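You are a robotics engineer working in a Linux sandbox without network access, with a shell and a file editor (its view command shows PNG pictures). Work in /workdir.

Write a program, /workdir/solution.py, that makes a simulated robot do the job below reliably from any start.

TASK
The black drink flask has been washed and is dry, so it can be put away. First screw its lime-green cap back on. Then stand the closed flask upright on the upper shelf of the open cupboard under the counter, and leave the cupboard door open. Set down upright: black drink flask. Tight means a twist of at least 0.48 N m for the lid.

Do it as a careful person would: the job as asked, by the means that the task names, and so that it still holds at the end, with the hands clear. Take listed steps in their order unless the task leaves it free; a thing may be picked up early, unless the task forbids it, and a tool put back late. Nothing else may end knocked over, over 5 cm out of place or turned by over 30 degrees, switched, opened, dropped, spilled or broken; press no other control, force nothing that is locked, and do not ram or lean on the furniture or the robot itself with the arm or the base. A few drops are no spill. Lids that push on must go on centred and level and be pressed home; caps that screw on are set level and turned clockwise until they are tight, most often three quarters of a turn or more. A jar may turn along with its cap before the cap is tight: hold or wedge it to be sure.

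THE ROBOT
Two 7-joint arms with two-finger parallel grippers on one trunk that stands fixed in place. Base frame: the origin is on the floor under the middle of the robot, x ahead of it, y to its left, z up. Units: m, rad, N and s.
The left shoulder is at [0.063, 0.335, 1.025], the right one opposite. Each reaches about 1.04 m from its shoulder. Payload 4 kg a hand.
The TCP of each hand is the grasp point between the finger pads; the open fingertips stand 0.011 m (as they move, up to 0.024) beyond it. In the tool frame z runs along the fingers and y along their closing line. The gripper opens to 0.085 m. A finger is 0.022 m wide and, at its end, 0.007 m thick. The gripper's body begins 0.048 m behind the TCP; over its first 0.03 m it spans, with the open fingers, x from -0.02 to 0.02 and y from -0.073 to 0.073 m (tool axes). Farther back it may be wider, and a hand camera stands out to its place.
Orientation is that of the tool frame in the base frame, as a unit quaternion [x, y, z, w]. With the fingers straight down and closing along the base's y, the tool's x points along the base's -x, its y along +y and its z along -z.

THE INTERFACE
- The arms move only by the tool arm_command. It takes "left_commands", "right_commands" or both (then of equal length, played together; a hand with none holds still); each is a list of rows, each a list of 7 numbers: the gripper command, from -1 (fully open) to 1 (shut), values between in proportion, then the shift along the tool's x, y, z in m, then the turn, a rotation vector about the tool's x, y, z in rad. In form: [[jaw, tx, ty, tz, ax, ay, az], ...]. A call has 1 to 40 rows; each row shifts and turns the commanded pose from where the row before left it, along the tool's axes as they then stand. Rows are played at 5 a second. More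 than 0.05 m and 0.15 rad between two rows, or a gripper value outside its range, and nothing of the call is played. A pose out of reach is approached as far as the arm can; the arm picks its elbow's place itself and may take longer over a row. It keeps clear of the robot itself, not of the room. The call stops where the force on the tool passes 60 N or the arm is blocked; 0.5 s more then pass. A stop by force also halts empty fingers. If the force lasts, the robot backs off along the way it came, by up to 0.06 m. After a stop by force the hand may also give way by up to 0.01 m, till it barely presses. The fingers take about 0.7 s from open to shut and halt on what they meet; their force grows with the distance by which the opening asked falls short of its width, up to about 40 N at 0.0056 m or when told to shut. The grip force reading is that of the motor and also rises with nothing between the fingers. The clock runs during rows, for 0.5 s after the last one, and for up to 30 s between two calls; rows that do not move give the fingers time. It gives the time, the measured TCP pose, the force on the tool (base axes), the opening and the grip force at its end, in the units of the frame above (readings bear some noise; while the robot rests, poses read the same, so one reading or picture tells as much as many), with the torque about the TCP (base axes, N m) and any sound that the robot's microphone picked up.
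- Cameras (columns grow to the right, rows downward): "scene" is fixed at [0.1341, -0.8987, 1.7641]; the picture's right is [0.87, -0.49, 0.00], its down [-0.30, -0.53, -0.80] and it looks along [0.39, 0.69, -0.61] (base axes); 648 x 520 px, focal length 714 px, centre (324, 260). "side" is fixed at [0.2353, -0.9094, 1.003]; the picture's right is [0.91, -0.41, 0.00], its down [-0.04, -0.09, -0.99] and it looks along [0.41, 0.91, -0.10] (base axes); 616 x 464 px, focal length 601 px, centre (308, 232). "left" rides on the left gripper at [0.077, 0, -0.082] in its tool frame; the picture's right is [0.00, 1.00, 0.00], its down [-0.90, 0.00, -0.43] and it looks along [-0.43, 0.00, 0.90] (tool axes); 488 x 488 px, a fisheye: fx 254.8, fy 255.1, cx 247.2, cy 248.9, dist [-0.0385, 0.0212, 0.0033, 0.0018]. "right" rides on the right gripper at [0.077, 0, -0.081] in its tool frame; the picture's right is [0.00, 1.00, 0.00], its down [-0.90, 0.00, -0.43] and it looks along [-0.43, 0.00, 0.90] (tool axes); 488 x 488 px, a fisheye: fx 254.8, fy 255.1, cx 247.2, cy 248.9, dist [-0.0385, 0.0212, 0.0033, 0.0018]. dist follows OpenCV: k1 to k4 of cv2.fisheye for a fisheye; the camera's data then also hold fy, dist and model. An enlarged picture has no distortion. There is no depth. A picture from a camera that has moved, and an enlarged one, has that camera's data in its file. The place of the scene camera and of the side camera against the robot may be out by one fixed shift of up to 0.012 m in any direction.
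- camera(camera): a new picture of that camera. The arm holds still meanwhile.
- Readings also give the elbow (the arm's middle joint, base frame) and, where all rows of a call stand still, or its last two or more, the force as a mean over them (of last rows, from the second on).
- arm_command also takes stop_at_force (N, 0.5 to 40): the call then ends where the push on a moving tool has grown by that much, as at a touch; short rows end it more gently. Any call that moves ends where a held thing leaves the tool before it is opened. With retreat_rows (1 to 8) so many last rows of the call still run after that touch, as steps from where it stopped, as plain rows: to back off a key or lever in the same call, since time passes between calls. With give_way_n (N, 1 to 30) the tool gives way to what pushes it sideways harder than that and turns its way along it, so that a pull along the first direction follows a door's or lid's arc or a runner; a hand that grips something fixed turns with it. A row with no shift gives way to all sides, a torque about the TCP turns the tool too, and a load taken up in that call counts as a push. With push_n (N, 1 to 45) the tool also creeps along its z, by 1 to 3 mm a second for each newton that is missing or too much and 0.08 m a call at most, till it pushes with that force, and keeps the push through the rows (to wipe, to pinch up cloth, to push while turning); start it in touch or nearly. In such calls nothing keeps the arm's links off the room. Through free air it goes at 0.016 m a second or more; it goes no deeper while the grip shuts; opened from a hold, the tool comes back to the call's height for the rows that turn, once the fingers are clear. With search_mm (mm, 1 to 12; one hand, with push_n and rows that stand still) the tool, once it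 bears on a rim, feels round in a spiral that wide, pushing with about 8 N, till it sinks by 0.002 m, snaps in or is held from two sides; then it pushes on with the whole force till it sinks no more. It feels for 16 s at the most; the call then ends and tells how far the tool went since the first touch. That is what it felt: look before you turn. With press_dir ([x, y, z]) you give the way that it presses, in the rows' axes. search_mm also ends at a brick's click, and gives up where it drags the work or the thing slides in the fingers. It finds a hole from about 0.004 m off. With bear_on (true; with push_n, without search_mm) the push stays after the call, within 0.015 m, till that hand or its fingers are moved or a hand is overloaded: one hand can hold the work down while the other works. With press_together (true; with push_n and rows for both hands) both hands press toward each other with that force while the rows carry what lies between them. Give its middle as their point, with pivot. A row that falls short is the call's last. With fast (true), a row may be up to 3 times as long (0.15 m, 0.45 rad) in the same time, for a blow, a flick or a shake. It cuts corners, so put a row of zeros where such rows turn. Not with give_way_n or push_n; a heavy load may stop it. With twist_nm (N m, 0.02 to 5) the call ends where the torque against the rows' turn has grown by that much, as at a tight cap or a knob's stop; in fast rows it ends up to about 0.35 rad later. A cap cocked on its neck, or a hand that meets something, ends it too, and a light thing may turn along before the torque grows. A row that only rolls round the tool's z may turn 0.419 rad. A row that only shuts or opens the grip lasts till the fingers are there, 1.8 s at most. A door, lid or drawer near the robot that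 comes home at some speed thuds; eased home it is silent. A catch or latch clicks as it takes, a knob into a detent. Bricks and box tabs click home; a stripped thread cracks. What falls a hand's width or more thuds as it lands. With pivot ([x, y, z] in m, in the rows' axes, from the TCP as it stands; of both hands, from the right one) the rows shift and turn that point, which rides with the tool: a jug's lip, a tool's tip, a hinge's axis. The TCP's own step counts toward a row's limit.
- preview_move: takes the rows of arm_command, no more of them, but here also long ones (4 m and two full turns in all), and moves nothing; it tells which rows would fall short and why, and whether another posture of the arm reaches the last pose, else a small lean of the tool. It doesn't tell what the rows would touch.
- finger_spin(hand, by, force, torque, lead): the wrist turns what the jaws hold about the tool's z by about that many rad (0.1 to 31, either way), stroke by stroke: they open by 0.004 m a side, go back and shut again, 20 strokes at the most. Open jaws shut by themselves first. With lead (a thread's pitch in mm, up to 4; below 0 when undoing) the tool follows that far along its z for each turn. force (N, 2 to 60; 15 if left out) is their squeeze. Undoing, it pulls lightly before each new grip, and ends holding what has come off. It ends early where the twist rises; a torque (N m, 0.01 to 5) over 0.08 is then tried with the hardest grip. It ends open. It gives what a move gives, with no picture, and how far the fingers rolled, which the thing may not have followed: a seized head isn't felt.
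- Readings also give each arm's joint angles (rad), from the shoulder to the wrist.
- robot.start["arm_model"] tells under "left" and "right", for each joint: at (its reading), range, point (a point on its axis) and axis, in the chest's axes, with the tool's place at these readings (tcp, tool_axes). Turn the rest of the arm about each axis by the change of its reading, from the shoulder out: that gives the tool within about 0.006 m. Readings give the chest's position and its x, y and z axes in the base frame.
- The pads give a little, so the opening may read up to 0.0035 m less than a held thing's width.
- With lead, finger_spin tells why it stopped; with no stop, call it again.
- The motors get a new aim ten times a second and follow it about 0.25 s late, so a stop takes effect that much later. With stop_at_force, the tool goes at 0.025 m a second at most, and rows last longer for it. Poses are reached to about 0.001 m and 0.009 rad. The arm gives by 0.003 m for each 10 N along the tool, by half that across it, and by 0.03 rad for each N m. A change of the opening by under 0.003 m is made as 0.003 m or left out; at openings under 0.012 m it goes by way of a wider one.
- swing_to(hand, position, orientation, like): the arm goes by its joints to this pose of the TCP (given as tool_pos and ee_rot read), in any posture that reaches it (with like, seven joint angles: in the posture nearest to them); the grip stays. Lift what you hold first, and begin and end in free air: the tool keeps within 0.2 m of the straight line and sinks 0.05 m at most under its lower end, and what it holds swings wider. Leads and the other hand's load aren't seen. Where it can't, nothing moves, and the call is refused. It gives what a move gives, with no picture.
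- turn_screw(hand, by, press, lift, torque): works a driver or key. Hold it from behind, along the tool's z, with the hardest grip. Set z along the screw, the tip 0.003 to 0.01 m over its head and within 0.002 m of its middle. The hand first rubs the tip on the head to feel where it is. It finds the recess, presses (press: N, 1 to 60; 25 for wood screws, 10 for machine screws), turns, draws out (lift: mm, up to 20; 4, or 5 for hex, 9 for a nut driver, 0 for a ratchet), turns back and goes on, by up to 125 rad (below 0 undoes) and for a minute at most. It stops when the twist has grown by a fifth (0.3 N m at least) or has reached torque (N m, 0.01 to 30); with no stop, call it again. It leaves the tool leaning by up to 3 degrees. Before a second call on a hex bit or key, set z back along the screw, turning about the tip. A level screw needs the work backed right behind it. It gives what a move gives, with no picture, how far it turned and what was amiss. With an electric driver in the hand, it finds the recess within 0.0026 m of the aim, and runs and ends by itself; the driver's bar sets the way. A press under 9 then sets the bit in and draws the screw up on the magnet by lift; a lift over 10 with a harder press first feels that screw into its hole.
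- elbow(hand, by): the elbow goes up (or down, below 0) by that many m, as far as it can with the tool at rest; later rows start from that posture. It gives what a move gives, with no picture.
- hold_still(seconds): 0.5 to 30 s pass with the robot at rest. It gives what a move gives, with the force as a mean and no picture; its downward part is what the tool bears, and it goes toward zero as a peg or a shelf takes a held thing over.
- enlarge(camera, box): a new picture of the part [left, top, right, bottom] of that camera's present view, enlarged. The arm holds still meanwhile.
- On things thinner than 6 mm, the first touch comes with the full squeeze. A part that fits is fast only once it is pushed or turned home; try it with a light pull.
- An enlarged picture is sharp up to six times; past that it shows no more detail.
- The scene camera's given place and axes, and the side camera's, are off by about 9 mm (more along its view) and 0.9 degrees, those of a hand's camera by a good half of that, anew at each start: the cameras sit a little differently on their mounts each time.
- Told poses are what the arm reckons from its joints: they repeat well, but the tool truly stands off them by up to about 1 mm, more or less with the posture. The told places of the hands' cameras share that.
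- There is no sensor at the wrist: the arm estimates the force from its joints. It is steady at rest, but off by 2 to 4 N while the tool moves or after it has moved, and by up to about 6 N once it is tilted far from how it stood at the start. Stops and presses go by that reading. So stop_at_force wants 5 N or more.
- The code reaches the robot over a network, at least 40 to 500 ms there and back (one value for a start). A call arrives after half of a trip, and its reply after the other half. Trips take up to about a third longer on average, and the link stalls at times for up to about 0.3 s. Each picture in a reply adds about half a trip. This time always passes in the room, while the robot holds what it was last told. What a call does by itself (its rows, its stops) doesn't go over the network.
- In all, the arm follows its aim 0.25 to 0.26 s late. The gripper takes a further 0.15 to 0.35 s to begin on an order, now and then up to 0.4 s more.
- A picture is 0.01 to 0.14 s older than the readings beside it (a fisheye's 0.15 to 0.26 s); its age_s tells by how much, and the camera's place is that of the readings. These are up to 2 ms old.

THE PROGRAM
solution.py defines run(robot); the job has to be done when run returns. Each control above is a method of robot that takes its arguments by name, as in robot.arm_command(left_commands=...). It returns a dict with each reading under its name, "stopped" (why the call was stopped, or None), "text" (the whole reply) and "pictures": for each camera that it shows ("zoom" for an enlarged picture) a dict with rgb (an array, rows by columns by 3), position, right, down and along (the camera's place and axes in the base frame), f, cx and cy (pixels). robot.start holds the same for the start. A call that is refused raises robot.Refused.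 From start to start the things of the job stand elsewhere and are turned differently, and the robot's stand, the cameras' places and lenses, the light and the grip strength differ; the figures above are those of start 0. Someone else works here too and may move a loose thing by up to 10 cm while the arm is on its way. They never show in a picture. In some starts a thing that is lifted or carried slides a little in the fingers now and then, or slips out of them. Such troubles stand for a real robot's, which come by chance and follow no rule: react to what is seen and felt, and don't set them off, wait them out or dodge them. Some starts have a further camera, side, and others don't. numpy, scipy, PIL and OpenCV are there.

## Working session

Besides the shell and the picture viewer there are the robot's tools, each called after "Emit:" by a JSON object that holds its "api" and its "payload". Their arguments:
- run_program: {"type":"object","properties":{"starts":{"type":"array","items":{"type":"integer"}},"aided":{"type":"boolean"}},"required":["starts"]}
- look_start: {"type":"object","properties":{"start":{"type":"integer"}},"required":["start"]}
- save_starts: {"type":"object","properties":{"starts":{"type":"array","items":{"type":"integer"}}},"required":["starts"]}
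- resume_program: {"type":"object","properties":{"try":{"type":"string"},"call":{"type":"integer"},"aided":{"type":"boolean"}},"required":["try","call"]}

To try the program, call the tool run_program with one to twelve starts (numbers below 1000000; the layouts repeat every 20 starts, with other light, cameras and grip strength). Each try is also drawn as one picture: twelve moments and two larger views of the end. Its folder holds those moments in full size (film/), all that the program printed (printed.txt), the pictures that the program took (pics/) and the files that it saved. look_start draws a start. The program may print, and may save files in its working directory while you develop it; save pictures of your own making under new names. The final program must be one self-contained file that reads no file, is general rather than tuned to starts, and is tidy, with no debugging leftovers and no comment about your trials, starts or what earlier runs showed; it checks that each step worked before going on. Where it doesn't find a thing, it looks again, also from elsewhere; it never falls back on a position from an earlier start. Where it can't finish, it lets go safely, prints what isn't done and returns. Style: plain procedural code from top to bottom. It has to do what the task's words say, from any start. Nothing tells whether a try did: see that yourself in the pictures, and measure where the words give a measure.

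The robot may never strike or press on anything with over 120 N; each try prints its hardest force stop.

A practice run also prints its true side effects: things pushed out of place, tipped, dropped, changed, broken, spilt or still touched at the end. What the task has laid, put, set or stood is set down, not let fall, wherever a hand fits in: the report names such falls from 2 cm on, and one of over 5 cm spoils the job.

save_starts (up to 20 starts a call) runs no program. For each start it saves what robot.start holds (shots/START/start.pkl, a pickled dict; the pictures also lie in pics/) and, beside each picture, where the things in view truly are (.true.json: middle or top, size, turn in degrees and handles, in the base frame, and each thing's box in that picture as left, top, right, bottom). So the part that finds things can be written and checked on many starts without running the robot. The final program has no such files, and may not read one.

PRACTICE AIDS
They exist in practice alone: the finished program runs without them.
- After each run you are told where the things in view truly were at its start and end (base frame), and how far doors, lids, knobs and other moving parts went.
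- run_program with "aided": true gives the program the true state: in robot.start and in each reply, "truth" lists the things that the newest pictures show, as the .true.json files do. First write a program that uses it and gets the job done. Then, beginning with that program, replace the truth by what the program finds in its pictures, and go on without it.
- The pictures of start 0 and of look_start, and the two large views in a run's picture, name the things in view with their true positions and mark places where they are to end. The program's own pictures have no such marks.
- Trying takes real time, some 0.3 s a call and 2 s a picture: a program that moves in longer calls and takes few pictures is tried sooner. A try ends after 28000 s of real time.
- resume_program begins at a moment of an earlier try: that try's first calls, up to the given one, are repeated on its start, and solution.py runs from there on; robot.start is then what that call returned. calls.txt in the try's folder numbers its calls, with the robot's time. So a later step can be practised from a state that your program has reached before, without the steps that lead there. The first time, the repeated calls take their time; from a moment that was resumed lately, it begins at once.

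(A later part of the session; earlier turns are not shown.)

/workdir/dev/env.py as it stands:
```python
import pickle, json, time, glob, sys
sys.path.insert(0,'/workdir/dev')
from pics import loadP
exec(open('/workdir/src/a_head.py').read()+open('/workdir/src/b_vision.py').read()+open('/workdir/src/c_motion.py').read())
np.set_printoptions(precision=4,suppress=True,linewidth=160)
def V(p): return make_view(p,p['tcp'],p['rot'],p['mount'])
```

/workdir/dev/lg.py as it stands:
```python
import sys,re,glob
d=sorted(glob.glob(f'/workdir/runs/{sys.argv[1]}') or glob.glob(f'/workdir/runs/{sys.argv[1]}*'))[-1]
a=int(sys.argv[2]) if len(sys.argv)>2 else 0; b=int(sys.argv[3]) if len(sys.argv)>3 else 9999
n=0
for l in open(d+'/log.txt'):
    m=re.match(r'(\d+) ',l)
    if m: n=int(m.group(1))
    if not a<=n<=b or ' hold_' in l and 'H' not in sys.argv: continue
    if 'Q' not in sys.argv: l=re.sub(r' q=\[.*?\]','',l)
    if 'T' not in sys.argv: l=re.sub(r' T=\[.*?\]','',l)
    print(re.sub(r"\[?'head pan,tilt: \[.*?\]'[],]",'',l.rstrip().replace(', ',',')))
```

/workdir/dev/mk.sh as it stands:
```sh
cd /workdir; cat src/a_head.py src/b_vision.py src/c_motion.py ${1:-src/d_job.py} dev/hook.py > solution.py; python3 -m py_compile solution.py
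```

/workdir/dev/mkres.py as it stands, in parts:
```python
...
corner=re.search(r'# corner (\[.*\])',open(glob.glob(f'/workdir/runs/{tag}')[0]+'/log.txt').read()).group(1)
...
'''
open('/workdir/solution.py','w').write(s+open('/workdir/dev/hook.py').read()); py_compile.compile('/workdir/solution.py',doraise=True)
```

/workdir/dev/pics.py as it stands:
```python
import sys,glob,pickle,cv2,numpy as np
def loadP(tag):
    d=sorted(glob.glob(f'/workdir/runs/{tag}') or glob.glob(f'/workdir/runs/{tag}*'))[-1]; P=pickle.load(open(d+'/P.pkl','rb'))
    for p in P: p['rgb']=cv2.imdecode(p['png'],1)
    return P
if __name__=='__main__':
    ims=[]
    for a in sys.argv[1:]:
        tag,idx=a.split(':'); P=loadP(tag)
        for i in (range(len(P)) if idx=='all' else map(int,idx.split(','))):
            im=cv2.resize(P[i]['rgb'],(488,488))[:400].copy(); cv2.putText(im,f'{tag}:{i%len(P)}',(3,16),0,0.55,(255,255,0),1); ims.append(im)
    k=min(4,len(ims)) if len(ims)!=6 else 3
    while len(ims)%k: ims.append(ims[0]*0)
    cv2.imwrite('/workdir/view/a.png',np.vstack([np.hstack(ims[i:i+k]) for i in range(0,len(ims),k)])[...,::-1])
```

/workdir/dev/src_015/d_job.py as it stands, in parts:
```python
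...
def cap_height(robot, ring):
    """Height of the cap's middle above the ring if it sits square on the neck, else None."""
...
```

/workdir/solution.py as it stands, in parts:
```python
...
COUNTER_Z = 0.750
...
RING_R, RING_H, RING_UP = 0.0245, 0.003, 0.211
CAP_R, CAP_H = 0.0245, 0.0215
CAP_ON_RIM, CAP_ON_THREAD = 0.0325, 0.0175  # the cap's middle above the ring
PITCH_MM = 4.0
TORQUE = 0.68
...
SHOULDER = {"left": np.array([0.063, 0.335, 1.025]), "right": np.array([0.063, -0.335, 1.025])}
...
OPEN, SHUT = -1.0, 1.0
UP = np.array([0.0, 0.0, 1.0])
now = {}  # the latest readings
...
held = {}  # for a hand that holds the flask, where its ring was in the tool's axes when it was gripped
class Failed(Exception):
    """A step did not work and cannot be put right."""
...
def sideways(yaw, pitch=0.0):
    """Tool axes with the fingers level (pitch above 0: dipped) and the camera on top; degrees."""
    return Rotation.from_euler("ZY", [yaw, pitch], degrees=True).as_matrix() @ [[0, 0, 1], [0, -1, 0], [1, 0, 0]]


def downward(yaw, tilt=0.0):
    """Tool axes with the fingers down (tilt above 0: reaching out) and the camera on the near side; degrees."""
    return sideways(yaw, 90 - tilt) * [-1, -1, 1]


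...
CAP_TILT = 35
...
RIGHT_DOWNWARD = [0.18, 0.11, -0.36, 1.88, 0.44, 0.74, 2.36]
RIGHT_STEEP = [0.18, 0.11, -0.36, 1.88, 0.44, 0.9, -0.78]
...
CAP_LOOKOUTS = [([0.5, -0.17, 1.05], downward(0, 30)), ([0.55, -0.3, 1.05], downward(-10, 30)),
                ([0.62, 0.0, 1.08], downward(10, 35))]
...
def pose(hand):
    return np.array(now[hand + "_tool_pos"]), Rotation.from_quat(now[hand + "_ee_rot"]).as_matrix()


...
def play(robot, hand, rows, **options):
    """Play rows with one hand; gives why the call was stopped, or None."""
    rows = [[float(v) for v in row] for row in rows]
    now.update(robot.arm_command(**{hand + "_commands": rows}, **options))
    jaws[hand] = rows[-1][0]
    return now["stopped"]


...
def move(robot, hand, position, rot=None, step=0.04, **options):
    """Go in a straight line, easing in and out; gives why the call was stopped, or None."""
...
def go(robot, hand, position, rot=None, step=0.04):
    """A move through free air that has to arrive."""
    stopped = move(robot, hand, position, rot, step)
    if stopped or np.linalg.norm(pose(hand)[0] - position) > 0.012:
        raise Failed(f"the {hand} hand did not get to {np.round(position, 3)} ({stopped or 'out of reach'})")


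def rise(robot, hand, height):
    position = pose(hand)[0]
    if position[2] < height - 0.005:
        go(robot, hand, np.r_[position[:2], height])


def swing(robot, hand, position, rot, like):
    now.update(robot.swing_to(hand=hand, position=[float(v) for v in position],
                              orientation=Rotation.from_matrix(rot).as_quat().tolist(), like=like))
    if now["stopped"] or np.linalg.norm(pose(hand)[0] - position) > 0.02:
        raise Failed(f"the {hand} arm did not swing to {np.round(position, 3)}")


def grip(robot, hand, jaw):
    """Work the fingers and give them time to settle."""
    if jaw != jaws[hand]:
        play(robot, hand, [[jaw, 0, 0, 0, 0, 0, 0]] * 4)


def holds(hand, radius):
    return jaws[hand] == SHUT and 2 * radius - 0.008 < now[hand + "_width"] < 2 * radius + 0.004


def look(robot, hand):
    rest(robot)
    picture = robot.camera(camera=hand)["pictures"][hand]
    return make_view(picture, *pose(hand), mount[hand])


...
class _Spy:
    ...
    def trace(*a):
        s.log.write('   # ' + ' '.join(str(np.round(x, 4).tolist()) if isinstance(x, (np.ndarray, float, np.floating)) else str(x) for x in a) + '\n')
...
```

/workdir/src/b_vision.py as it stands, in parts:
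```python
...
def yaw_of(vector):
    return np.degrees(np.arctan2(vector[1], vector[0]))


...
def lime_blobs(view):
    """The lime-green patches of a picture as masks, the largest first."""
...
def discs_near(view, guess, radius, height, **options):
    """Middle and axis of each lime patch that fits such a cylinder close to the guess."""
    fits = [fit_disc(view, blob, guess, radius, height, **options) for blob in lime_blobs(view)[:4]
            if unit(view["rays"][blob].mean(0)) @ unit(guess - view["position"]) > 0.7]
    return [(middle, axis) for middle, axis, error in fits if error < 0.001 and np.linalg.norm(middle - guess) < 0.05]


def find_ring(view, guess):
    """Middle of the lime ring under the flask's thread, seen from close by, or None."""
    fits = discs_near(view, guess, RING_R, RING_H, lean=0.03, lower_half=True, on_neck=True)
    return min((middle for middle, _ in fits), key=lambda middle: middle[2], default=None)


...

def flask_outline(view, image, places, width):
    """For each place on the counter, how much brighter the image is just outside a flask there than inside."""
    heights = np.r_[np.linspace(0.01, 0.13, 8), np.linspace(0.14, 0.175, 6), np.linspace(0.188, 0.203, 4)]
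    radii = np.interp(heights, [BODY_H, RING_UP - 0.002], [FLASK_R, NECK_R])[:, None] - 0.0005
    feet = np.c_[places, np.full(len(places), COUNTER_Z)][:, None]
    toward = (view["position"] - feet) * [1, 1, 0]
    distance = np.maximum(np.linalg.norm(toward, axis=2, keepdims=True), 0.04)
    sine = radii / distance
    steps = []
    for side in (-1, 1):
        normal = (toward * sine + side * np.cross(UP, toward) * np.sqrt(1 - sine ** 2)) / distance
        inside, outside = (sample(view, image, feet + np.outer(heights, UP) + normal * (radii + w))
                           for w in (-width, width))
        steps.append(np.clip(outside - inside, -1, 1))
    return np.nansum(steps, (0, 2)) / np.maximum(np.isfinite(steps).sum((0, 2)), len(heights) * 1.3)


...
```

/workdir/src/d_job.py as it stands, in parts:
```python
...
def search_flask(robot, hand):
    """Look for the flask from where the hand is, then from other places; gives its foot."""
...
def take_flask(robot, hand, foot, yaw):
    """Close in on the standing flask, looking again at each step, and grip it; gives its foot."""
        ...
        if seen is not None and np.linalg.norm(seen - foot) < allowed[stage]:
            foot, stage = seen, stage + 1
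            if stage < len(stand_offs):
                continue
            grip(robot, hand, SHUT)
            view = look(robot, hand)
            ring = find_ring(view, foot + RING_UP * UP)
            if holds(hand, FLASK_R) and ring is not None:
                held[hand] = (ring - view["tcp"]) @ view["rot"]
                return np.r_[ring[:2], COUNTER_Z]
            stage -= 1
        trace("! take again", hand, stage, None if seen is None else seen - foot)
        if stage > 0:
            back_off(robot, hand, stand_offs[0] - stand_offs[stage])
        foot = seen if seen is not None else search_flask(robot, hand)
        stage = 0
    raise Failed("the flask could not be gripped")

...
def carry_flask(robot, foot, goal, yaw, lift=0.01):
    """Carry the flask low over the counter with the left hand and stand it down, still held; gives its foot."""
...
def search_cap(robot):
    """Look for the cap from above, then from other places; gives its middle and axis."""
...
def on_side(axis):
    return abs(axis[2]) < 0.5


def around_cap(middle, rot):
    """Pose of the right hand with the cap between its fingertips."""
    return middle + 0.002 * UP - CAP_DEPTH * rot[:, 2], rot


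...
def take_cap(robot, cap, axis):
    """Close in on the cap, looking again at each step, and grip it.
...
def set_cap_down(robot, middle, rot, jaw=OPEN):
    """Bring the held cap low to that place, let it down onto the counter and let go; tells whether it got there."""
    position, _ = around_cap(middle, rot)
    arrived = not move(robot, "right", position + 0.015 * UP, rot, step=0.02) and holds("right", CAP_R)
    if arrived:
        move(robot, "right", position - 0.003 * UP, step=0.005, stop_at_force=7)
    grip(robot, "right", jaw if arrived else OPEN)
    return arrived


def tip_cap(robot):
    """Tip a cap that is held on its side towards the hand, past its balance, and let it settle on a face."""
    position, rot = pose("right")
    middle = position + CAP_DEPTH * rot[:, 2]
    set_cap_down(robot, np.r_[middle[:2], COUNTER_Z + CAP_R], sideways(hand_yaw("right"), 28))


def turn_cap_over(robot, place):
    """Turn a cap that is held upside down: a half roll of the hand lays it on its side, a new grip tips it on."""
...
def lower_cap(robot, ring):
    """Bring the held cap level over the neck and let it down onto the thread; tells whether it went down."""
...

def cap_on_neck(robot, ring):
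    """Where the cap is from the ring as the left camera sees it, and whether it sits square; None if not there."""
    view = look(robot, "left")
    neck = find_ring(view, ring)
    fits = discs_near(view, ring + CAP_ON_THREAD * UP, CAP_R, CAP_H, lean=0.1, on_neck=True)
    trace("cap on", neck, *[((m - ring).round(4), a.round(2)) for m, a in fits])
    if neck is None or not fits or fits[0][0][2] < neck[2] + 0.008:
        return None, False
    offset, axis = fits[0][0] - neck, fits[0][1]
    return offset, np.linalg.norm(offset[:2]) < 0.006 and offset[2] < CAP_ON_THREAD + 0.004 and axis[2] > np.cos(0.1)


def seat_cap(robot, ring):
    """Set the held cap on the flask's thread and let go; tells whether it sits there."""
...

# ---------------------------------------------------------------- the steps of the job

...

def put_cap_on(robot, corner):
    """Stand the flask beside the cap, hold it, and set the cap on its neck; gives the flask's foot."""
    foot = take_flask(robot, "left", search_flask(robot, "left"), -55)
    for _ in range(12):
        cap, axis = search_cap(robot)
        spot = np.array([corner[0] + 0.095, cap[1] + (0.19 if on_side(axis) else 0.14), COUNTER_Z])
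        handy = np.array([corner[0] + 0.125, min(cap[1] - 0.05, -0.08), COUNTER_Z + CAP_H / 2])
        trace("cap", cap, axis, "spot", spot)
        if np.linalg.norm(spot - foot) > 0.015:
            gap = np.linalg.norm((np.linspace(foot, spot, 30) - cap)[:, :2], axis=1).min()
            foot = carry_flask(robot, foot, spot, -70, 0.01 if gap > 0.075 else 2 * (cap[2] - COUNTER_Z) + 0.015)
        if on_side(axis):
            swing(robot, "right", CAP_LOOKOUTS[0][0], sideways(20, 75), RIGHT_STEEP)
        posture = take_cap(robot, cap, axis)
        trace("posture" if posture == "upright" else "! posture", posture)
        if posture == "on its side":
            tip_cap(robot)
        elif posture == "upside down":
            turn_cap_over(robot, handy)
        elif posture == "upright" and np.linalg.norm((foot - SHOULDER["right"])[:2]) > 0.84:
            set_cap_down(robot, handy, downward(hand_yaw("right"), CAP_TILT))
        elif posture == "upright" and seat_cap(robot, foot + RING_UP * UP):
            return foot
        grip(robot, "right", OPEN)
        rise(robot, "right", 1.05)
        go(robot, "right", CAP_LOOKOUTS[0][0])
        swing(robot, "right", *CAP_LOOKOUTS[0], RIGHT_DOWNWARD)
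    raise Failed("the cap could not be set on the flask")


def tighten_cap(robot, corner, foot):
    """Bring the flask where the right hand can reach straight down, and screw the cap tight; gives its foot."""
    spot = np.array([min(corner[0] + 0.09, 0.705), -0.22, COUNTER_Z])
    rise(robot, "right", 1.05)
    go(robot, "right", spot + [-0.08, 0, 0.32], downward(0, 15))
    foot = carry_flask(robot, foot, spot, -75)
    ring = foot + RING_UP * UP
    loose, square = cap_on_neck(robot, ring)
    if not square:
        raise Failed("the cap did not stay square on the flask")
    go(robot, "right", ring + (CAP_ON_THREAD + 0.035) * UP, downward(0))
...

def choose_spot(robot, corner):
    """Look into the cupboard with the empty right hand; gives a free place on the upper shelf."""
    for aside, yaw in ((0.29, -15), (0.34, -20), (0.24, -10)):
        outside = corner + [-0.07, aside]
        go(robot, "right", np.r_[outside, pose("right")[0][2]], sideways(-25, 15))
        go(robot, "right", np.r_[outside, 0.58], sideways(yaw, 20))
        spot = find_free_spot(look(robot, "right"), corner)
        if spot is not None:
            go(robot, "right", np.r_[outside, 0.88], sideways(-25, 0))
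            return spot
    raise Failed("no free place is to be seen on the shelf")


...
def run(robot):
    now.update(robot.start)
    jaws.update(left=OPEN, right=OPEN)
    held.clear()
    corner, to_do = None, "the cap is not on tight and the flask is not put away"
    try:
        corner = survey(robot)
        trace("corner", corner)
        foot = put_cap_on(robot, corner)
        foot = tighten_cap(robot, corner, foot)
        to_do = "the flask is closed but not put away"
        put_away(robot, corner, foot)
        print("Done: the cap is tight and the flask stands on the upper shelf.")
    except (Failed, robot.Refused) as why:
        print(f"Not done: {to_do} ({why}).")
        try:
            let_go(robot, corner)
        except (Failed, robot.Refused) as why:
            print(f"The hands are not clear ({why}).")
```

View /workdir/view/a.png

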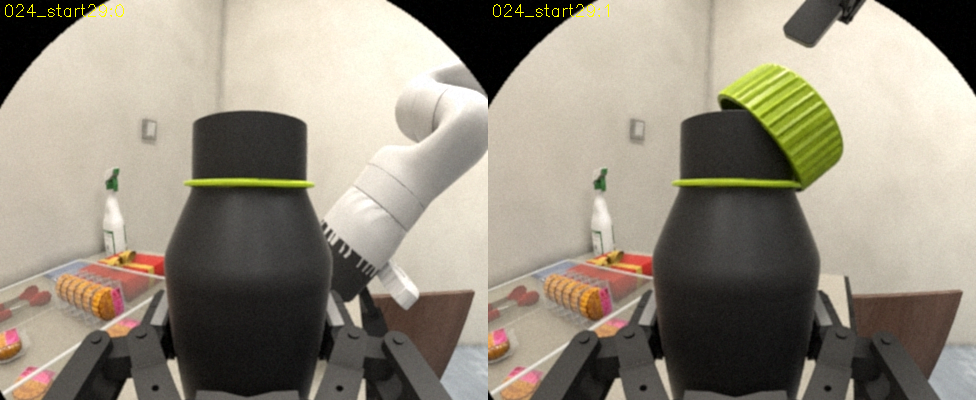

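```bash
cd /workdir && python3 - <<'EOF'
p='src/b_vision.py'; s=open(p).read()
s=s.replace('''def flask_outline(''','''def cap_height(view, ring):
    """Height of the cap's middle above the ring if it sits square on the flask's thread, else None."""
    neck = find_ring(view, ring)
    fits = discs_near(view, ring + CAP_ON_THREAD * UP, CAP_R, CAP_H, lean=0.1, on_neck=True)
    trace("cap on", neck, *[((m - ring).round(4), a.round(2)) for m, a in fits])
    if neck is None or not fits:
        return None
    offset, axis = fits[0][0] - neck, fits[0][1]
    square = np.linalg.norm(offset[:2]) < 0.006 and axis[2] > np.cos(0.1)
    return offset[2] if square and 0.008 < offset[2] < CAP_ON_THREAD + 0.004 else None


def find_cap_on_neck(view, ring):
    """Rough middle of a cap that hangs on the flask's neck in any way, seen from the side, or None."""
    seen = view["rays"][np.any([np.zeros_like(view["lens"]), *lime_blobs(view)], axis=0)]
    points = view["position"] + seen * np.linalg.norm(ring - view["position"])
    points = points[(points[:, 2] > ring[2] + 0.005) & (np.linalg.norm(points - ring, axis=1) < 0.06)]
    return points.mean(0) if len(points) > 1500 else None


def flask_outline(''')
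open(p,'w').write(s)

p='src/d_job.py'; s=open(p).read()
a=s.index('def cap_on_neck'); b=s.index('# ---------------------------------------------------------------- the steps')
s=s[:a]+'''def seat_cap(robot, corner, ring):
    """Set the held cap on the flask's thread; if it won't go down, put it back on the counter."""
    for _ in range(3):
        if lower_cap(robot, ring) or not holds("right", CAP_R):
            return
    put_cap_aside(robot, corner)


def lift_cap_off(robot, corner, cap):
    """Take a cap that hangs askew off the flask's neck and put it on the counter."""
    position, rot = around_cap(cap, downward(yaw_of(cap - SHOULDER["right"]) - 15, CAP_TILT))
    go(robot, "right", position + 0.07 * UP - 0.03 * rot[:, 2], rot)
    move(robot, "right", position, step=0.005, stop_at_force=7)
    grip(robot, "right", SHUT)
    if not move(robot, "right", position + 0.02 * UP, step=0.005, stop_at_force=8):
        put_cap_aside(robot, corner)


def fetch_cap(robot, corner, foot):
    """Stand the flask beside the cap, take the cap and set it on; gives the flask's foot.

    A cap that lies the wrong way or too far off is only put right, to be taken afresh.
    """
    cap, axis = search_cap(robot)
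    spot = np.array([corner[0] + 0.095, max(cap[1] + (0.19 if on_side(axis) else 0.14), -0.05), COUNTER_Z])
    trace("cap", cap, axis, "spot", spot)
    if np.linalg.norm(spot - foot) > 0.015:
        gap = np.linalg.norm((np.linspace(foot, spot, 30) - cap)[:, :2], axis=1).min()
        foot = carry_flask(robot, foot, spot, -70, 0.01 if gap > 0.075 else 2 * (cap[2] - COUNTER_Z) + 0.015)
    if on_side(axis):
        swing(robot, "right", CAP_LOOKOUTS[0][0], sideways(20, 75), RIGHT_STEEP)
    posture = take_cap(robot, cap, axis)
    trace("posture" if posture == "upright" else "! posture", posture)
    if posture == "on its side":
        tip_cap(robot)
    elif posture == "upside down":
        turn_cap_over(robot, spare_place(corner))
    elif posture == "upright" and np.linalg.norm((foot - SHOULDER["right"])[:2]) > 0.85:
        put_cap_aside(robot, corner)
    elif posture == "upright":
        seat_cap(robot, corner, foot + RING_UP * UP)
    return foot


'''+s[b:]

a=s.index('def put_cap_on'); b=s.index('def choose_spot')
s=s[:a]+'''def put_cap_on(robot, corner):
    """Set the cap on the flask and bring that where the right hand can reach straight down; gives its foot."""
    bench = np.array([min(corner[0] + 0.09, 0.705), -0.22, COUNTER_Z])
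    foot = take_flask(robot, "left", search_flask(robot, "left"), -55)
    for _ in range(14):
        view, ring = look(robot, "left"), foot + RING_UP * UP
        if cap_height(view, ring) is not None:
            if np.linalg.norm(foot - bench) < 0.015:
                return foot
            foot = carry_flask(robot, foot, bench, -75)
            continue
        askew = find_cap_on_neck(view, ring)
        if askew is None:
            foot = fetch_cap(robot, corner, foot)
        elif foot[1] > -0.07:
            trace("! askew", askew - ring)
            lift_cap_off(robot, corner, askew)
        else:
            foot = carry_flask(robot, foot, bench * [1, 0, 1], -70)
        grip(robot, "right", OPEN)
        rise(robot, "right", 1.06)
        go(robot, "right", CAP_LOOKOUTS[0][0])
        swing(robot, "right", *CAP_LOOKOUTS[0], RIGHT_DOWNWARD)
    raise Failed("the cap could not be set on the flask")


def tighten_cap(robot, foot):
    """Screw the cap down until a fresh grip turns it no further at the set torque."""
    ring = foot + RING_UP * UP
    loose = cap_height(look(robot, "left"), ring) or CAP_ON_THREAD
    go(robot, "right", ring + [-0.08, 0, 0.1], downward(0, 15))
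    go(robot, "right", ring + (CAP_ON_THREAD + 0.04) * UP, downward(0))
    go(robot, "right", ring + (CAP_ON_THREAD + 0.012) * UP, step=0.01)
    for _ in range(5):
        now.update(robot.finger_spin(hand="right", by=12, force=20, torque=TORQUE, lead=PITCH_MM))
        trace({k: v for k, v in now.items() if "roll" in k or "stroke" in k}, now["stopped"])
        tight = "torque asked" in (now["stopped"] or "") and abs(now["fingers rolled"]) < 0.15
        if tight:
            break
    play(robot, "right", [[OPEN, 0, 0, 0, 0, 0, 0]] * 4)
    go(robot, "right", ring + 0.06 * UP, step=0.02)
    screwed = cap_height(look(robot, "left"), ring)
    if not tight or screwed is None or screwed > loose - 0.001:
        raise Failed("the cap did not screw down tight")


'''+s[b:]

s=s.replace('''    arrived = not move(robot, "right", position + 0.015 * UP, rot, step=0.02) and holds("right", CAP_R)
''','''    arrived = not move(robot, "right", position + 0.02 * UP, rot, step=0.02) and now["right_width"] > 0.015
''')
s=s.replace('''def tip_cap(robot):''','''def spare_place(corner):
    """A place on the counter for the cap, within easy reach and clear of the flask in the left hand."""
    return np.array([corner[0] + 0.125, min(pose("left")[0][1] - 0.19, -0.08), COUNTER_Z + CAP_H / 2])


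def put_cap_aside(robot, corner):
    place, (position, rot) = spare_place(corner), pose("right")
    move(robot, "right", position + 0.025 * UP, step=0.02)
    move(robot, "right", np.r_[place[:2], position[2] + 0.025], step=0.03)
    set_cap_down(robot, place, rot)


def tip_cap(robot):''')
a=s.index('''        position, rot = pose("right")
        place = np.r_[position[:2], COUNTER_Z + CAP_H / 2]'''); b=s.index('''        rise(robot, "right", 1.05)
    for hand in list(held)''')
s=s[:a]+'''        put_cap_aside(robot, corner)
'''+s[b:]
s=s.replace("foot = tighten_cap(robot, corner, foot)","tighten_cap(robot, foot)")
open(p,'w').write(s)
EOF
echo 'def trace(*a): pass' >> dev/env.py
python3 dev/mkres.py 020_start29 "$(cat dev/r_cap.txt | sed 's/^put_cap_on(robot, corner)/rise(robot, "right", 1.06); go(robot, "right", *CAP_LOOKOUTS[0]); foot = put_cap_on(robot, corner); tighten_cap(robot, foot)/; s/^first = .*/first = [np.array([0.7421, 0.0433, 0.75])]/')"
python3 - <<'EOF'
s=open('/workdir/solution.py').read()
s=s.replace('''            held[hand] = (ring - view["tcp"]) @ view["rot"]
            foot = ring - RING_UP * UP''','''            ring = np.array([0.7421, 0.0433, 0.9615])
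            held[hand] = (ring - view["tcp"]) @ view["rot"]''')
open('/workdir/solution.py','w').write(s)
EOF
tail -3 runs/024_start29/calls.txt
```

```text
61 81.5 s arm_command
62 82.7 s hold_still
63 82.8 s camera
```

Emit:
{"api": "resume_program", "payload": {"try": "024_start29", "call": 61}}

```text
start 29: the program ran to its end; ended at 234 s after 91 calls; force stops 0; side effects: flask is still touched; picture: runs/025_start29/film.png
truly, at the start (base frame, m): black drink bottle middle [0.662, 0.147, 0.866], turned -7.0 degrees; top counter cupboard shelf top [0.989, 0.043, 0.444], turned -90.0 degrees
truly, at the end (base frame, m): black drink bottle middle [0.705, -0.217, 0.867], turned -31.0 degrees; top counter cupboard shelf top [0.989, 0.043, 0.444], turned -90.0 degrees; lid middle [0.704, -0.217, 0.976], turned -16.0 degrees; red-label pastry middle [0.945, -0.195, 0.762], turned -78.0 degrees; orange date cake pack middle [0.95, -0.29, 0.763], turned -10.0 degrees; yellow egg cake pack middle [0.95, -0.385, 0.763], turned -160.0 degrees; mooncake middle [0.962, -0.05, 0.766], turned -82.0 degrees; mooncake middle [1.025, -0.08, 0.784], turned -90.0 degrees; mooncake middle [1.051, -0.08, 0.784], turned -90.0 degrees; mooncake middle [1.077, -0.08, 0.784], turned -90.0 degrees; clear display tub middle [1.043, 0.018, 0.787], turned -90.0 degrees; mooncake middle [1.103, -0.08, 0.784], turned -90.0 degrees; mooncake middle [0.97, 0.1, 0.766], turned -65.0 degrees; box lid middle [1.13, -0.22, 0.792], turned -86.0 degrees; gift box middle [1.13, -0.22, 0.771], turned -86.0 degrees; crushed cake pack middle [1.1, -0.38, 0.757], turned -50.0 degrees
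```

```bash
cd /workdir && python3 dev/lg.py 025_start29 0 24 | cut -c1-150; python3 dev/ev.py 025
```

```text
2 camera left pic0
3 arm_c r t=85.7 p=[0.5004,-0.1711,1.05] w=0.0851 g=0.1 F=[-0.6,0.8,-1.6]
5 camera left pic1
   # cap on None
   # ! askew [-0.021,-0.0007,0.0257]
6 arm_c r t=90.0 p=[0.6974,0.0363,1.0927] w=0.0851 g=0.0 F=[-0.6,-1.2,-1.9]
7 arm_c r t=94.9 p=[0.7137,0.0398,0.9983] w=0.0851 g=0.0 F=[-1.6,-0.4,0.0] {'stop_at_force': 7}
8 arm_c r t=97.1 p=[0.7147,0.0394,0.9991] w=0.05 g=25.6 F=[-1.3,-2.7,-0.2]
9 arm_c r t=99.2 p=[0.7132,0.0415,1.0186] w=0.05 g=25.1 F=[-1.6,0.2,-4.4] {'stop_at_force': 8}
10 arm_c r t=100.6 p=[0.7135,0.0411,1.0443] w=0.05 g=25.3 F=[-2.0,1.1,-2.4]
11 arm_c r t=103.0 p=[0.7735,-0.1483,1.0424] w=0.05 g=25.0 F=[-0.5,0.4,-1.8]
12 arm_c r t=106.9 p=[0.7651,-0.15,0.7935] w=0.05 g=25.1 F=[-1.0,0.0,0.0]
13 arm_c r t=108.4 p=[0.7653,-0.15,0.79] w=0.05 g=25.3 F=[-0.9,-0.2,-1.1] {'stop_at_force': 7} ["stopped in row 5 (right hand): the force on the tool 
14 arm_c r t=110.5 p=[0.7655,-0.15,0.7899] w=0.0847 g=0.0 F=[-1.0,-0.2,-1.1]
15 arm_c r t=112.9 p=[0.7655,-0.1508,1.0606] w=0.0847 g=0.0 F=[-0.8,-0.1,-1.8]
16 arm_c r t=115.3 p=[0.4992,-0.1712,1.0488] w=0.0847 g=0.2 F=[0.6,-0.9,-1.6]
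17 swing r t=117.5 p=[0.4999,-0.1698,1.05] w=0.0847 g=0.1 F=[-1.1,1.2,-0.7]
19 camera left pic2
   # cap on [0.7422,0.0447,0.9616]
20 arm_c r t=120.1 p=[0.4998,-0.1698,1.05] w=0.0847 g=0.0 F=[-1.1,1.2,-0.7]
22 camera right pic3
   # cap [0.7876,-0.1427,0.7608] [0.0,0.0,1.0] spot [0.7434,-0.0027,0.75]
23 arm_c l t=123.1 p=[0.7431,0.0406,0.9098] w=0.0659 g=25.5 F=[-2.5,-2.0,-1.5]
025_start29 | 5/p1:cap on None | 5/p1:! askew [-0.021,-0.0007,0.0257] | spin4.311 | spin0.017 || 
```

```bash
cd /workdir && sed -i 's/position + 0.02 \* UP, rot, step=0.02) and now/position + 0.025 * UP, rot, step=0.02) and now/' src/d_job.py && for d in runs/020*; do echo $d $(grep -m1 'take left 0' $d/log.txt | cut -c18-) $(grep -m1 corner $d/log.txt | cut -c12-) $(grep -m1 '# cap \[' $d/log.txt | cut -c9-34); done; sh dev/mk.sh
```

```text
runs/020_start20 [0.7835, 0.0754, 0.75] [0.5991, -0.4] [0.736, -0.0487, 0.7608]
runs/020_start22 [0.7002, 0.1563, 0.75] [0.5943, -0.35] [0.7339, -0.0007, 0.7607]
runs/020_start26 [0.7607, 0.0064, 0.75] [0.595, -0.45] [0.7321, -0.1012, 0.7607]
runs/020_start29 [0.6636, 0.1452, 0.75] [0.6484, -0.444] [0.7898, -0.0954, 0.7607]
runs/020_start30 [0.7377, 0.2146, 0.75] [0.6004, -0.45] [0.7401, -0.0978, 0.7607]
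runs/020_start31 [0.7811, 0.0518, 0.75] [0.6406, -0.396] [0.7769, -0.0497, 0.7607]
runs/020_start32 [0.6757, 0.2841, 0.75] [0.5927, -0.4] [0.7274, -0.0513, 0.7607]
runs/020_start34 [0.8551, 0.2748, 0.75] [0.6458, -0.35] [0.7871, -0.0011, 0.7607]
runs/020_start35 [0.816, 0.1715, 0.75] [0.6471, -0.448] [0.7875, -0.0986, 0.7607]
runs/020_start36 [0.7443, 0.2118, 0.75] [0.5945, -0.49] [0.7339, -0.1469, 0.7607]
runs/020_start37 [0.702, 0.1995, 0.75] [0.594, -0.4] [0.7308, -0.0508, 0.7607]
runs/020_start38 [0.7727, 0.23, 0.75] [0.5935, -0.442] [0.7324, -0.0961, 0.7607]
```

Emit:
{"api": "run_program", "payload": {"starts": [39,41,43,44,45,47,48,53,50,51,55,59]}}

```text
start 39: the program ran to its end; ended at 497 s after 297 calls; force stops 0; side effects: none; picture: runs/026_start39/film.png
truly, at the start (base frame, m): black drink bottle middle [0.739, 0.338, 0.866], turned -69.0 degrees
truly, at the end (base frame, m): black drink bottle middle [0.738, -0.238, 0.56], turned -89.0 degrees; top counter cupboard shelf top [0.939, 0.093, 0.444], turned -90.0 degrees; lid middle [0.738, -0.238, 0.669], turned -5.0 degrees; right counter cupboard door middle [0.423, -0.405, 0.434], turned to 105.0 degrees (shut 0.0, open 108.0); paper cup middle [0.735, -0.107, 0.5], turned -90.0 degrees; orange date cake pack middle [0.9, -0.24, 0.763], turned -10.0 degrees; red-label pastry middle [0.895, -0.145, 0.762], turned -78.0 degrees; yellow egg cake pack middle [0.9, -0.335, 0.763], turned -160.0 degrees
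truly, parts that move: shop scale tare button slides from 0 (shut) to 2 (open) mm: -0 at the start, -0 to -0 on the way, -0 at the end; green print button slides from 0 (shut) to 3 (open) mm: -0 at the start, -0 to -0 on the way, -0 at the end; right counter cupboard door turns from 0 (shut) to 108 (open) degrees: 105 at the start, 105 to 105 on the way, 105 at the end
Done: the cap is tight and the flask stands on the upper shelf.

start 41: the program ran to its end; ended at 232 s after 153 calls; force stops 0; side effects: none; picture: runs/026_start41/film.png
truly, at the start (base frame, m): black drink bottle middle [0.659, 0.153, 0.866], turned 132.0 degrees
truly, at the end (base frame, m): black drink bottle middle [0.74, -0.23, 0.56], turned 117.0 degrees; top counter cupboard shelf top [0.939, 0.093, 0.444], turned -90.0 degrees; lid middle [0.74, -0.23, 0.669], turned -1.0 degrees; right counter cupboard door middle [0.423, -0.405, 0.434], turned to 105.0 degrees (shut 0.0, open 108.0); paper cup middle [0.805, -0.107, 0.5], turned -90.0 degrees; orange date cake pack middle [0.9, -0.24, 0.763], turned -10.0 degrees; red-label pastry middle [0.895, -0.145, 0.762], turned -78.0 degrees; yellow egg cake pack middle [0.9, -0.335, 0.763], turned -160.0 degrees
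truly, parts that move: right counter cupboard door turns from 0 (shut) to 108 (open) degrees: 105 at the start, 105 to 105 on the way, 105 at the end
Done: the cap is tight and the flask stands on the upper shelf.

start 43: the program ran to its end; ended at 266 s after 159 calls; force stops 0; side effects: none; picture: runs/026_start43/film.png
truly, at the start (base frame, m): black drink bottle middle [0.622, 0.244, 0.866], turned 104.0 degrees
truly, at the end (base frame, m): black drink bottle middle [0.74, -0.231, 0.56], turned 87.0 degrees; top counter cupboard shelf top [0.939, 0.093, 0.444], turned -90.0 degrees; lid middle [0.74, -0.231, 0.669], turned -3.0 degrees; right counter cupboard door middle [0.423, -0.405, 0.434], turned to 105.0 degrees (shut 0.0, open 108.0); paper cup middle [0.801, -0.107, 0.5], turned -90.0 degrees; orange date cake pack middle [0.9, -0.24, 0.763], turned -10.0 degrees; red-label pastry middle [0.895, -0.145, 0.762], turned -78.0 degrees; yellow egg cake pack middle [0.9, -0.335, 0.763], turned -160.0 degrees
truly, parts that move: right counter cupboard door turns from 0 (shut) to 108 (open) degrees: 105 at the start, 105 to 105 on the way, 105 at the end
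Done: the cap is tight and the flask stands on the upper shelf.

start 44: the program ran to its end; ended at 338 s after 228 calls; force stops 0; side effects: none; picture: runs/026_start44/film.png
truly, at the start (base frame, m): black drink bottle middle [0.665, 0.287, 0.866], turned 139.0 degrees; lid middle [0.73, -0.05, 0.761], turned -90.0 degrees
truly, at the end (base frame, m): black drink bottle middle [0.736, -0.112, 0.56], turned 129.0 degrees; lid middle [0.736, -0.112, 0.669], turned 2.0 degrees; right counter cupboard door middle [0.423, -0.405, 0.434], turned to 105.0 degrees (shut 0.0, open 108.0); paper cup middle [0.839, 0.085, 0.5], turned -90.0 degrees; red-label pastry middle [0.895, -0.145, 0.762], turned -78.0 degrees; mooncake middle [0.814, 0.198, 0.46], turned -90.0 degrees; orange date cake pack middle [0.9, -0.24, 0.763], turned -10.0 degrees; mooncake middle [0.912, 0.0, 0.766], turned -82.0 degrees; hand brush middle [0.819, -0.107, 0.207], turned -90.0 degrees
truly, parts that move: right counter cupboard door turns from 0 (shut) to 108 (open) degrees: 105 at the start, 105 to 105 on the way, 105 at the end
Done: the cap is tight and the flask stands on the upper shelf.

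start 45: the program ran to its end; ended at 240 s after 154 calls; force stops 0; side effects: none; picture: runs/026_start45/film.png
truly, at the start (base frame, m): black drink bottle middle [0.8, 0.257, 0.866], turned 41.0 degrees; top counter cupboard shelf top [0.989, 0.143, 0.444], turned -90.0 degrees
truly, at the end (base frame, m): black drink bottle middle [0.784, -0.063, 0.56], turned 38.0 degrees; lid middle [0.784, -0.063, 0.669], turned 10.0 degrees; right counter cupboard door middle [0.473, -0.355, 0.434], turned to 105.0 degrees (shut 0.0, open 108.0); paper cup middle [0.889, 0.115, 0.5], turned -90.0 degrees; red-label pastry middle [0.945, -0.095, 0.762], turned -78.0 degrees; mooncake middle [0.864, 0.248, 0.46], turned -90.0 degrees; orange date cake pack middle [0.95, -0.19, 0.763], turned -10.0 degrees; mooncake middle [0.962, 0.05, 0.766], turned -82.0 degrees
truly, parts that move: right counter cupboard door turns from 0 (shut) to 108 (open) degrees: 105 at the start, 105 to 105 on the way, 105 at the end
Done: the cap is tight and the flask stands on the upper shelf.

start 47: the program ran to its end; ended at 383 s after 246 calls; force stops 0; side effects: none; picture: runs/026_start47/film.png
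truly, at the start (base frame, m): black drink bottle middle [0.721, 0.153, 0.866], turned 122.0 degrees
truly, at the end (base frame, m): black drink bottle middle [0.739, -0.343, 0.56], turned 91.0 degrees; top counter cupboard shelf top [0.939, -0.007, 0.444], turned -90.0 degrees; lid middle [0.739, -0.343, 0.669], turned 100.0 degrees; right counter cupboard door middle [0.423, -0.505, 0.434], turned to 105.0 degrees (shut 0.0, open 108.0); paper cup middle [0.728, -0.207, 0.5], turned -90.0 degrees; orange date cake pack middle [0.9, -0.34, 0.763], turned -10.0 degrees; red-label pastry middle [0.895, -0.245, 0.762], turned -78.0 degrees; yellow egg cake pack middle [0.9, -0.435, 0.763], turned -160.0 degrees
truly, parts that move: right counter cupboard door turns from 0 (shut) to 108 (open) degrees: 105 at the start, 105 to 105 on the way, 105 at the end
Done: the cap is tight and the flask stands on the upper shelf.

start 48: the program ran to its end; ended at 240 s after 156 calls; force stops 0; side effects: none; picture: runs/026_start48/film.png
truly, at the start (base frame, m): black drink bottle middle [0.637, 0.005, 0.866], turned -57.0 degrees
truly, at the end (base frame, m): black drink bottle middle [0.742, -0.113, 0.56], turned -76.0 degrees; top counter cupboard shelf top [0.939, 0.093, 0.444], turned -90.0 degrees; lid middle [0.742, -0.113, 0.67], turned 3.0 degrees; paper cup middle [0.839, -0.246, 0.5], turned -90.0 degrees; right counter cupboard door middle [0.423, -0.405, 0.434], turned to 105.0 degrees (shut 0.0, open 108.0); red-label pastry middle [0.895, -0.145, 0.762], turned -78.0 degrees; mooncake middle [0.814, 0.198, 0.46], turned -90.0 degrees; orange date cake pack middle [0.9, -0.24, 0.763], turned -10.0 degrees; mooncake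 middle [0.912, 0.0, 0.766], turned -82.0 degrees; hand brush middle [0.819, -0.107, 0.207], turned -90.0 degrees
truly, parts that move: right counter cupboard door turns from 0 (shut) to 108 (open) degrees: 105 at the start, 105 to 105 on the way, 105 at the end
Done: the cap is tight and the flask stands on the upper shelf.

start 53: the program ran to its end; ended at 234 s after 159 calls; force stops 0; side effects: none; picture: runs/026_start53/film.png
truly, at the start (base frame, m): black drink bottle middle [0.794, 0.216, 0.866], turned 95.0 degrees
truly, at the end (base frame, m): black drink bottle middle [0.796, -0.292, 0.56], turned 65.0 degrees; top counter cupboard shelf top [0.989, 0.043, 0.444], turned -90.0 degrees; lid middle [0.796, -0.292, 0.67], turned -12.0 degrees; right counter cupboard door middle [0.473, -0.455, 0.434], turned to 105.0 degrees (shut 0.0, open 108.0); paper cup middle [0.796, -0.157, 0.5], turned -90.0 degrees; orange date cake pack middle [0.95, -0.29, 0.763], turned -10.0 degrees; red-label pastry middle [0.945, -0.195, 0.762], turned -78.0 degrees; yellow egg cake pack middle [0.95, -0.385, 0.763], turned -160.0 degrees; hand brush middle [0.869, -0.158, 0.207], turned -90.0 degrees
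truly, parts that move: shop scale tare button slides from 0 (shut) to 2 (open) mm: -0 at the start, -0 to -0 on the way, -0 at the end; right counter cupboard door turns from 0 (shut) to 108 (open) degrees: 105 at the start, 105 to 105 on the way, 105 at the end
Done: the cap is tight and the flask stands on the upper shelf.

start 50: the program ran to its end; ended at 248 s after 159 calls; force stops 0; side effects: none; picture: runs/026_start50/film.png
truly, at the start (base frame, m): black drink bottle middle [0.736, 0.217, 0.866], turned 23.0 degrees; top counter cupboard shelf top [0.939, 0.043, 0.444], turned -90.0 degrees
truly, at the end (base frame, m): black drink bottle middle [0.735, -0.138, 0.56], turned 17.0 degrees; top counter cupboard shelf top [0.939, 0.043, 0.444], turned -90.0 degrees; lid middle [0.735, -0.138, 0.669], turned 10.0 degrees; paper cup middle [0.839, -0.27, 0.5], turned -90.0 degrees; right counter cupboard door middle [0.423, -0.455, 0.434], turned to 105.0 degrees (shut 0.0, open 108.0); red-label pastry middle [0.895, -0.195, 0.762], turned -78.0 degrees; mooncake middle [0.814, 0.148, 0.46], turned -90.0 degrees; mooncake middle [0.912, -0.05, 0.766], turned -82.0 degrees; orange date cake pack middle [0.9, -0.29, 0.763], turned -10.0 degrees; left counter cupboard door middle [0.651, 0.267, 0.434], turned to 0.0 degrees (shut 0.0, open 108.0); hand brush middle [0.819, -0.157, 0.207], turned -90.0 degrees
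truly, parts that move: shop scale tare button slides from 0 (shut) to 2 (open) mm: -0 at the start, -0 to -0 on the way, -0 at the end; right counter cupboard door turns from 0 (shut) to 108 (open) degrees: 105 at the start, 105 to 105 on the way, 105 at the end; left counter cupboard door turns from 0 (shut) to 108 (open) degrees: 0 at the start, 0 to 0 on the way, 0 at the end
Done: the cap is tight and the flask stands on the upper shelf.

start 51: the program ran to its end; ended at 233 s after 154 calls; force stops 0; side effects: none; picture: runs/026_start51/film.png
truly, at the start (base frame, m): black drink bottle middle [0.779, 0.054, 0.866], turned 7.0 degrees
truly, at the end (base frame, m): black drink bottle middle [0.791, -0.116, 0.56], turned 1.0 degrees; top counter cupboard shelf top [0.989, 0.093, 0.444], turned -90.0 degrees; lid middle [0.791, -0.116, 0.669], turned 10.0 degrees; right counter cupboard door middle [0.473, -0.405, 0.434], turned to 105.0 degrees (shut 0.0, open 108.0); paper cup middle [0.978, -0.107, 0.5], turned -90.0 degrees; red-label pastry middle [0.945, -0.145, 0.762], turned -78.0 degrees; orange date cake pack middle [0.95, -0.24, 0.763], turned -10.0 degrees; mooncake middle [0.864, 0.198, 0.46], turned -90.0 degrees; mooncake middle [0.962, 0.0, 0.766], turned -82.0 degrees; hand brush middle [0.869, -0.108, 0.207], turned -90.0 degrees
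truly, parts that move: right counter cupboard door turns from 0 (shut) to 108 (open) degrees: 105 at the start, 105 to 105 on the way, 105 at the end
Done: the cap is tight and the flask stands on the upper shelf.

start 55: the program ran to its end; ended at 329 s after 206 calls; force stops 0; side effects: none; picture: runs/026_start55/film.png
truly, at the start (base frame, m): black drink bottle middle [0.816, 0.174, 0.866], turned 157.0 degrees
truly, at the end (base frame, m): black drink bottle middle [0.786, -0.287, 0.56], turned 137.0 degrees; top counter cupboard shelf top [0.989, 0.043, 0.444], turned -90.0 degrees; lid middle [0.786, -0.287, 0.669], turned -16.0 degrees; right counter cupboard door middle [0.473, -0.455, 0.434], turned to 105.0 degrees (shut 0.0, open 108.0); paper cup middle [0.824, -0.157, 0.5], turned -90.0 degrees; orange date cake pack middle [0.95, -0.29, 0.763], turned -10.0 degrees; red-label pastry middle [0.945, -0.195, 0.762], turned -78.0 degrees; yellow egg cake pack middle [0.95, -0.385, 0.763], turned -160.0 degrees
truly, parts that move: right counter cupboard door turns from 0 (shut) to 108 (open) degrees: 105 at the start, 105 to 105 on the way, 105 at the end
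Done: the cap is tight and the flask stands on the upper shelf.

start 59: the program ran to its end; ended at 232 s after 157 calls; force stops 0; side effects: none; picture: runs/026_start59/film.png
truly, at the start (base frame, m): black drink bottle middle [0.739, 0.338, 0.866], turned -69.0 degrees; lid middle [0.73, -0.05, 0.761], turned -90.0 degrees
truly, at the end (base frame, m): black drink bottle middle [0.738, -0.241, 0.56], turned -85.0 degrees; top counter cupboard shelf top [0.939, 0.093, 0.444], turned -90.0 degrees; lid middle [0.738, -0.241, 0.669], turned -1.0 degrees; right counter cupboard door middle [0.423, -0.405, 0.434], turned to 105.0 degrees (shut 0.0, open 108.0); paper cup middle [0.735, -0.107, 0.5], turned -90.0 degrees; orange date cake pack middle [0.9, -0.24, 0.763], turned -10.0 degrees; red-label pastry middle [0.895, -0.145, 0.762], turned -78.0 degrees; yellow egg cake pack middle [0.9, -0.335, 0.763], turned -160.0 degrees
truly, parts that move: shop scale tare button slides from 0 (shut) to 2 (open) mm: -0 at the start, -0 to -0 on the way, -0 at the end; green print button slides from 0 (shut) to 3 (open) mm: -0 at the start, -0 to -0 on the way, -0 at the end; right counter cupboard door turns from 0 (shut) to 108 (open) degrees: 105 at the start, 105 to 105 on the way, 105 at the end
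Done: the cap is tight and the flask stands on the upper shelf.
```

```bash
cd /workdir; python3 dev/ev.py 026 | sed 's/Done: the cap.*/OK/'
```

```text
026_start39 | 44/p14:slide l[-3,3,-11] | 67/p21:slide l[1,-4,-10] | 93/p29:slide l[-2,3,-10] | 154/p47:slide l[-1,2,-4] | 180/p55:slide l[-2,6,-10] | 203/p62:slide l[0,-1,-10] | spin4.328 | spin0.017 || OK
026_start41 | spin4.311 | spin0.035 || OK
026_start43 | spin4.328 | spin0.017 | 141/p41:slide r[-2,1,0] | 144/p42:slide r[-2,2,0] || OK
026_start44 | 38/p12:slide l[-2,0,-10] | 84/p26:cap [4.2,10.9,-0.06,-0.02] | 95/p30:cap [4.2,12.7,-0.02,-0.01] | 111/p34:slide l[-1,0,-4] | spin4.311 | spin0.017 | 184/p54:slide r[-1,0,-8] | 184/p54:! going back0 None || OK
026_start45 | spin4.311 | spin0.017 || OK
026_start47 | 63/p19:right hand): the held thing left the tool | 93/p27:! posture upside down | 117/p31:slide l[0,3,-10] | spin4.73 | spin0.017 || OK
026_start48 | spin4.311 | spin0.017 || OK
026_start50 | spin4.311 | spin0.017 || OK
026_start51 | 67/p21:above 15.4 | 68/p21:right hand): it sank and bears again, or is held from two sides | spin4.328 | spin0.017 || OK
026_start53 | spin4.311 | spin0.017 || OK
026_start55 | 35/p11:slide l[0,0,-9] | 61/p19:slide l[-2,0,-11] | 119/p37:above 15.6 | spin4.311 | spin0.017 || OK
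026_start59 | spin4.311 | spin0.017 || OK
```

```bash
cd /workdir && python3 dev/lg.py 026_start51 56 76 | cut -c1-170;  python3 dev/lg.py 026_start55 107 128 | cut -c1-170; python3 dev/pics.py 026_start51:20,21 026_start55:36,37
```

```text
56 arm_c r t=67.8 p=[0.7723,-0.0506,1.0182] w=0.0491 g=31.3 F=[-2.8,1.9,-1.1]
57 arm_c r t=69.8 p=[0.733,0.0892,1.0177] w=0.0491 g=31.3 F=[-1.7,1.1,-0.9]
59 camera right pic18
61 camera left pic19
   # cap in hand (array([ 1.1, 0.2,14.6]),array([-0.02, 0.  , 1.  ]))
   # miss [-1.6952,-1.7487] [0.0383,-0.7362,44.848] 3
62 arm_c r t=73.7 p=[0.7349,0.091,1.0128] w=0.0491 g=31.5 F=[-3.5,0.4,-1.2]
64 camera right pic20
66 camera left pic21
   # cap in hand (array([ 1.6, 0.3,14.3]),array([-0.02,-0.  , 1.  ]))
   # miss [0.0036,0.0731] [1.3803,1.1492,39.6825] 3
67 arm_c r t=78.3 p=[0.7354,0.0907,1.0064] w=0.0491 g=31.2 F=[-0.8,1.3,-0.1] {'stop_at_force': 6} ["stopped in row 6 (right hand): the force on the tool changed by as muc
   # above seat 0.0154
68 arm_c r t=84.8 p=[0.7347,0.0895,0.991] w=0.0491 g=31.5 F=[-3.0,2.4,1.1] {'push_n': 8,'search_mm': 4,'press_dir': [0.573133468492482,0.00373671371231905,0.8194535156214
   # above seat -0.0
69 arm_c r t=86.8 p=[0.7346,0.0895,0.991] w=0.0852 g=0.1 F=[-2.8,1.6,-0.3]
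70 arm_c r t=88.1 p=[0.7339,0.09,1.0598] w=0.0852 g=0.1 F=[-1.6,2.7,-1.2]
71 arm_c r t=90.9 p=[0.4999,-0.1701,1.0505] w=0.0852 g=0.1 F=[-0.6,2.2,-0.2]
72 swing r t=93.3 p=[0.5003,-0.1702,1.0507] w=0.0852 g=0.1 F=[-1.6,0.3,0.4]
74 camera left pic22
   # cap on [0.7405,0.0899,0.9614] (array([ 0.0003,-0.0016, 0.0179]),array([-0.03, 0.03, 1.  ]))
75 arm_c l t=95.9 p=[0.7414,0.0882,0.9093] w=0.0672 g=31.9 F=[-6.1,-0.1,-2.1]
107 camera right pic33
   # cap in hand (array([ 3.2,-0. ,12.5]),array([-0.02,-0.  , 1.  ]))
   # posture upright
108 arm_c r t=138.4 p=[0.7744,-0.1018,1.0182] w=0.0492 g=31.8 F=[-0.3,0.0,0.8]
109 arm_c r t=140.5 p=[0.7294,0.0386,1.0178] w=0.0492 g=31.9 F=[-1.9,-0.2,1.1]
111 camera right pic34
113 camera left pic35
   # cap in hand (array([ 3.6, 0. ,13.2]),array([-0.,-0., 1.]))
   # miss [-3.3769,-0.7804] [-2.7411,-0.0333,44.2145] 3
114 arm_c r t=145.4 p=[0.7325,0.0401,1.0128] w=0.0492 g=32.3 F=[-3.6,-0.2,1.0]
116 camera right pic36
118 camera left pic37
   # cap in hand (array([ 3.5,-0.3,13.1]),array([ 0.  ,-0.01, 1.  ]))
   # miss [-0.2411,0.8312] [0.2891,1.4837,39.6338] 3
119 arm_c r t=150.8 p=[0.7326,0.0393,1.0068] w=0.0492 g=32.3 F=[-2.2,-0.2,0.0] {'stop_at_force': 6} ["stopped in row 6 (right hand): the force on the tool changed by as m
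   # above seat 0.0156
120 arm_c r t=169.1 p=[0.7322,0.0395,0.9911] w=0.0492 g=32.3 F=[-2.2,0.2,8.2] {'push_n': 8,'search_mm': 4,'press_dir': [0.5708335041449734,-0.0034175659691219207,0.821058
   # above seat -0.0001
121 arm_c r t=171.6 p=[0.7322,0.0394,0.9911] w=0.0849 g=0.0 F=[-2.0,0.7,0.2]
122 arm_c r t=173.1 p=[0.7319,0.0389,1.0515] w=0.0849 g=0.1 F=[-1.1,-0.8,0.8]
123 arm_c r t=175.8 p=[0.501,-0.1703,1.0517] w=0.0849 g=0.0 F=[-1.1,0.6,1.0]
124 swing r t=177.7 p=[0.5002,-0.1697,1.0506] w=0.0849 g=0.1 F=[-2.0,-0.2,1.0]
126 camera left pic38
   # cap on [0.737,0.0384,0.9608] (array([ 0.0004,-0.0008, 0.0174]),array([-0.01, 0.02, 1.  ]))
127 arm_c l t=180.8 p=[0.7379,0.0363,0.9105] w=0.0672 g=35.2 F=[0.9,-3.8,0.6]
```

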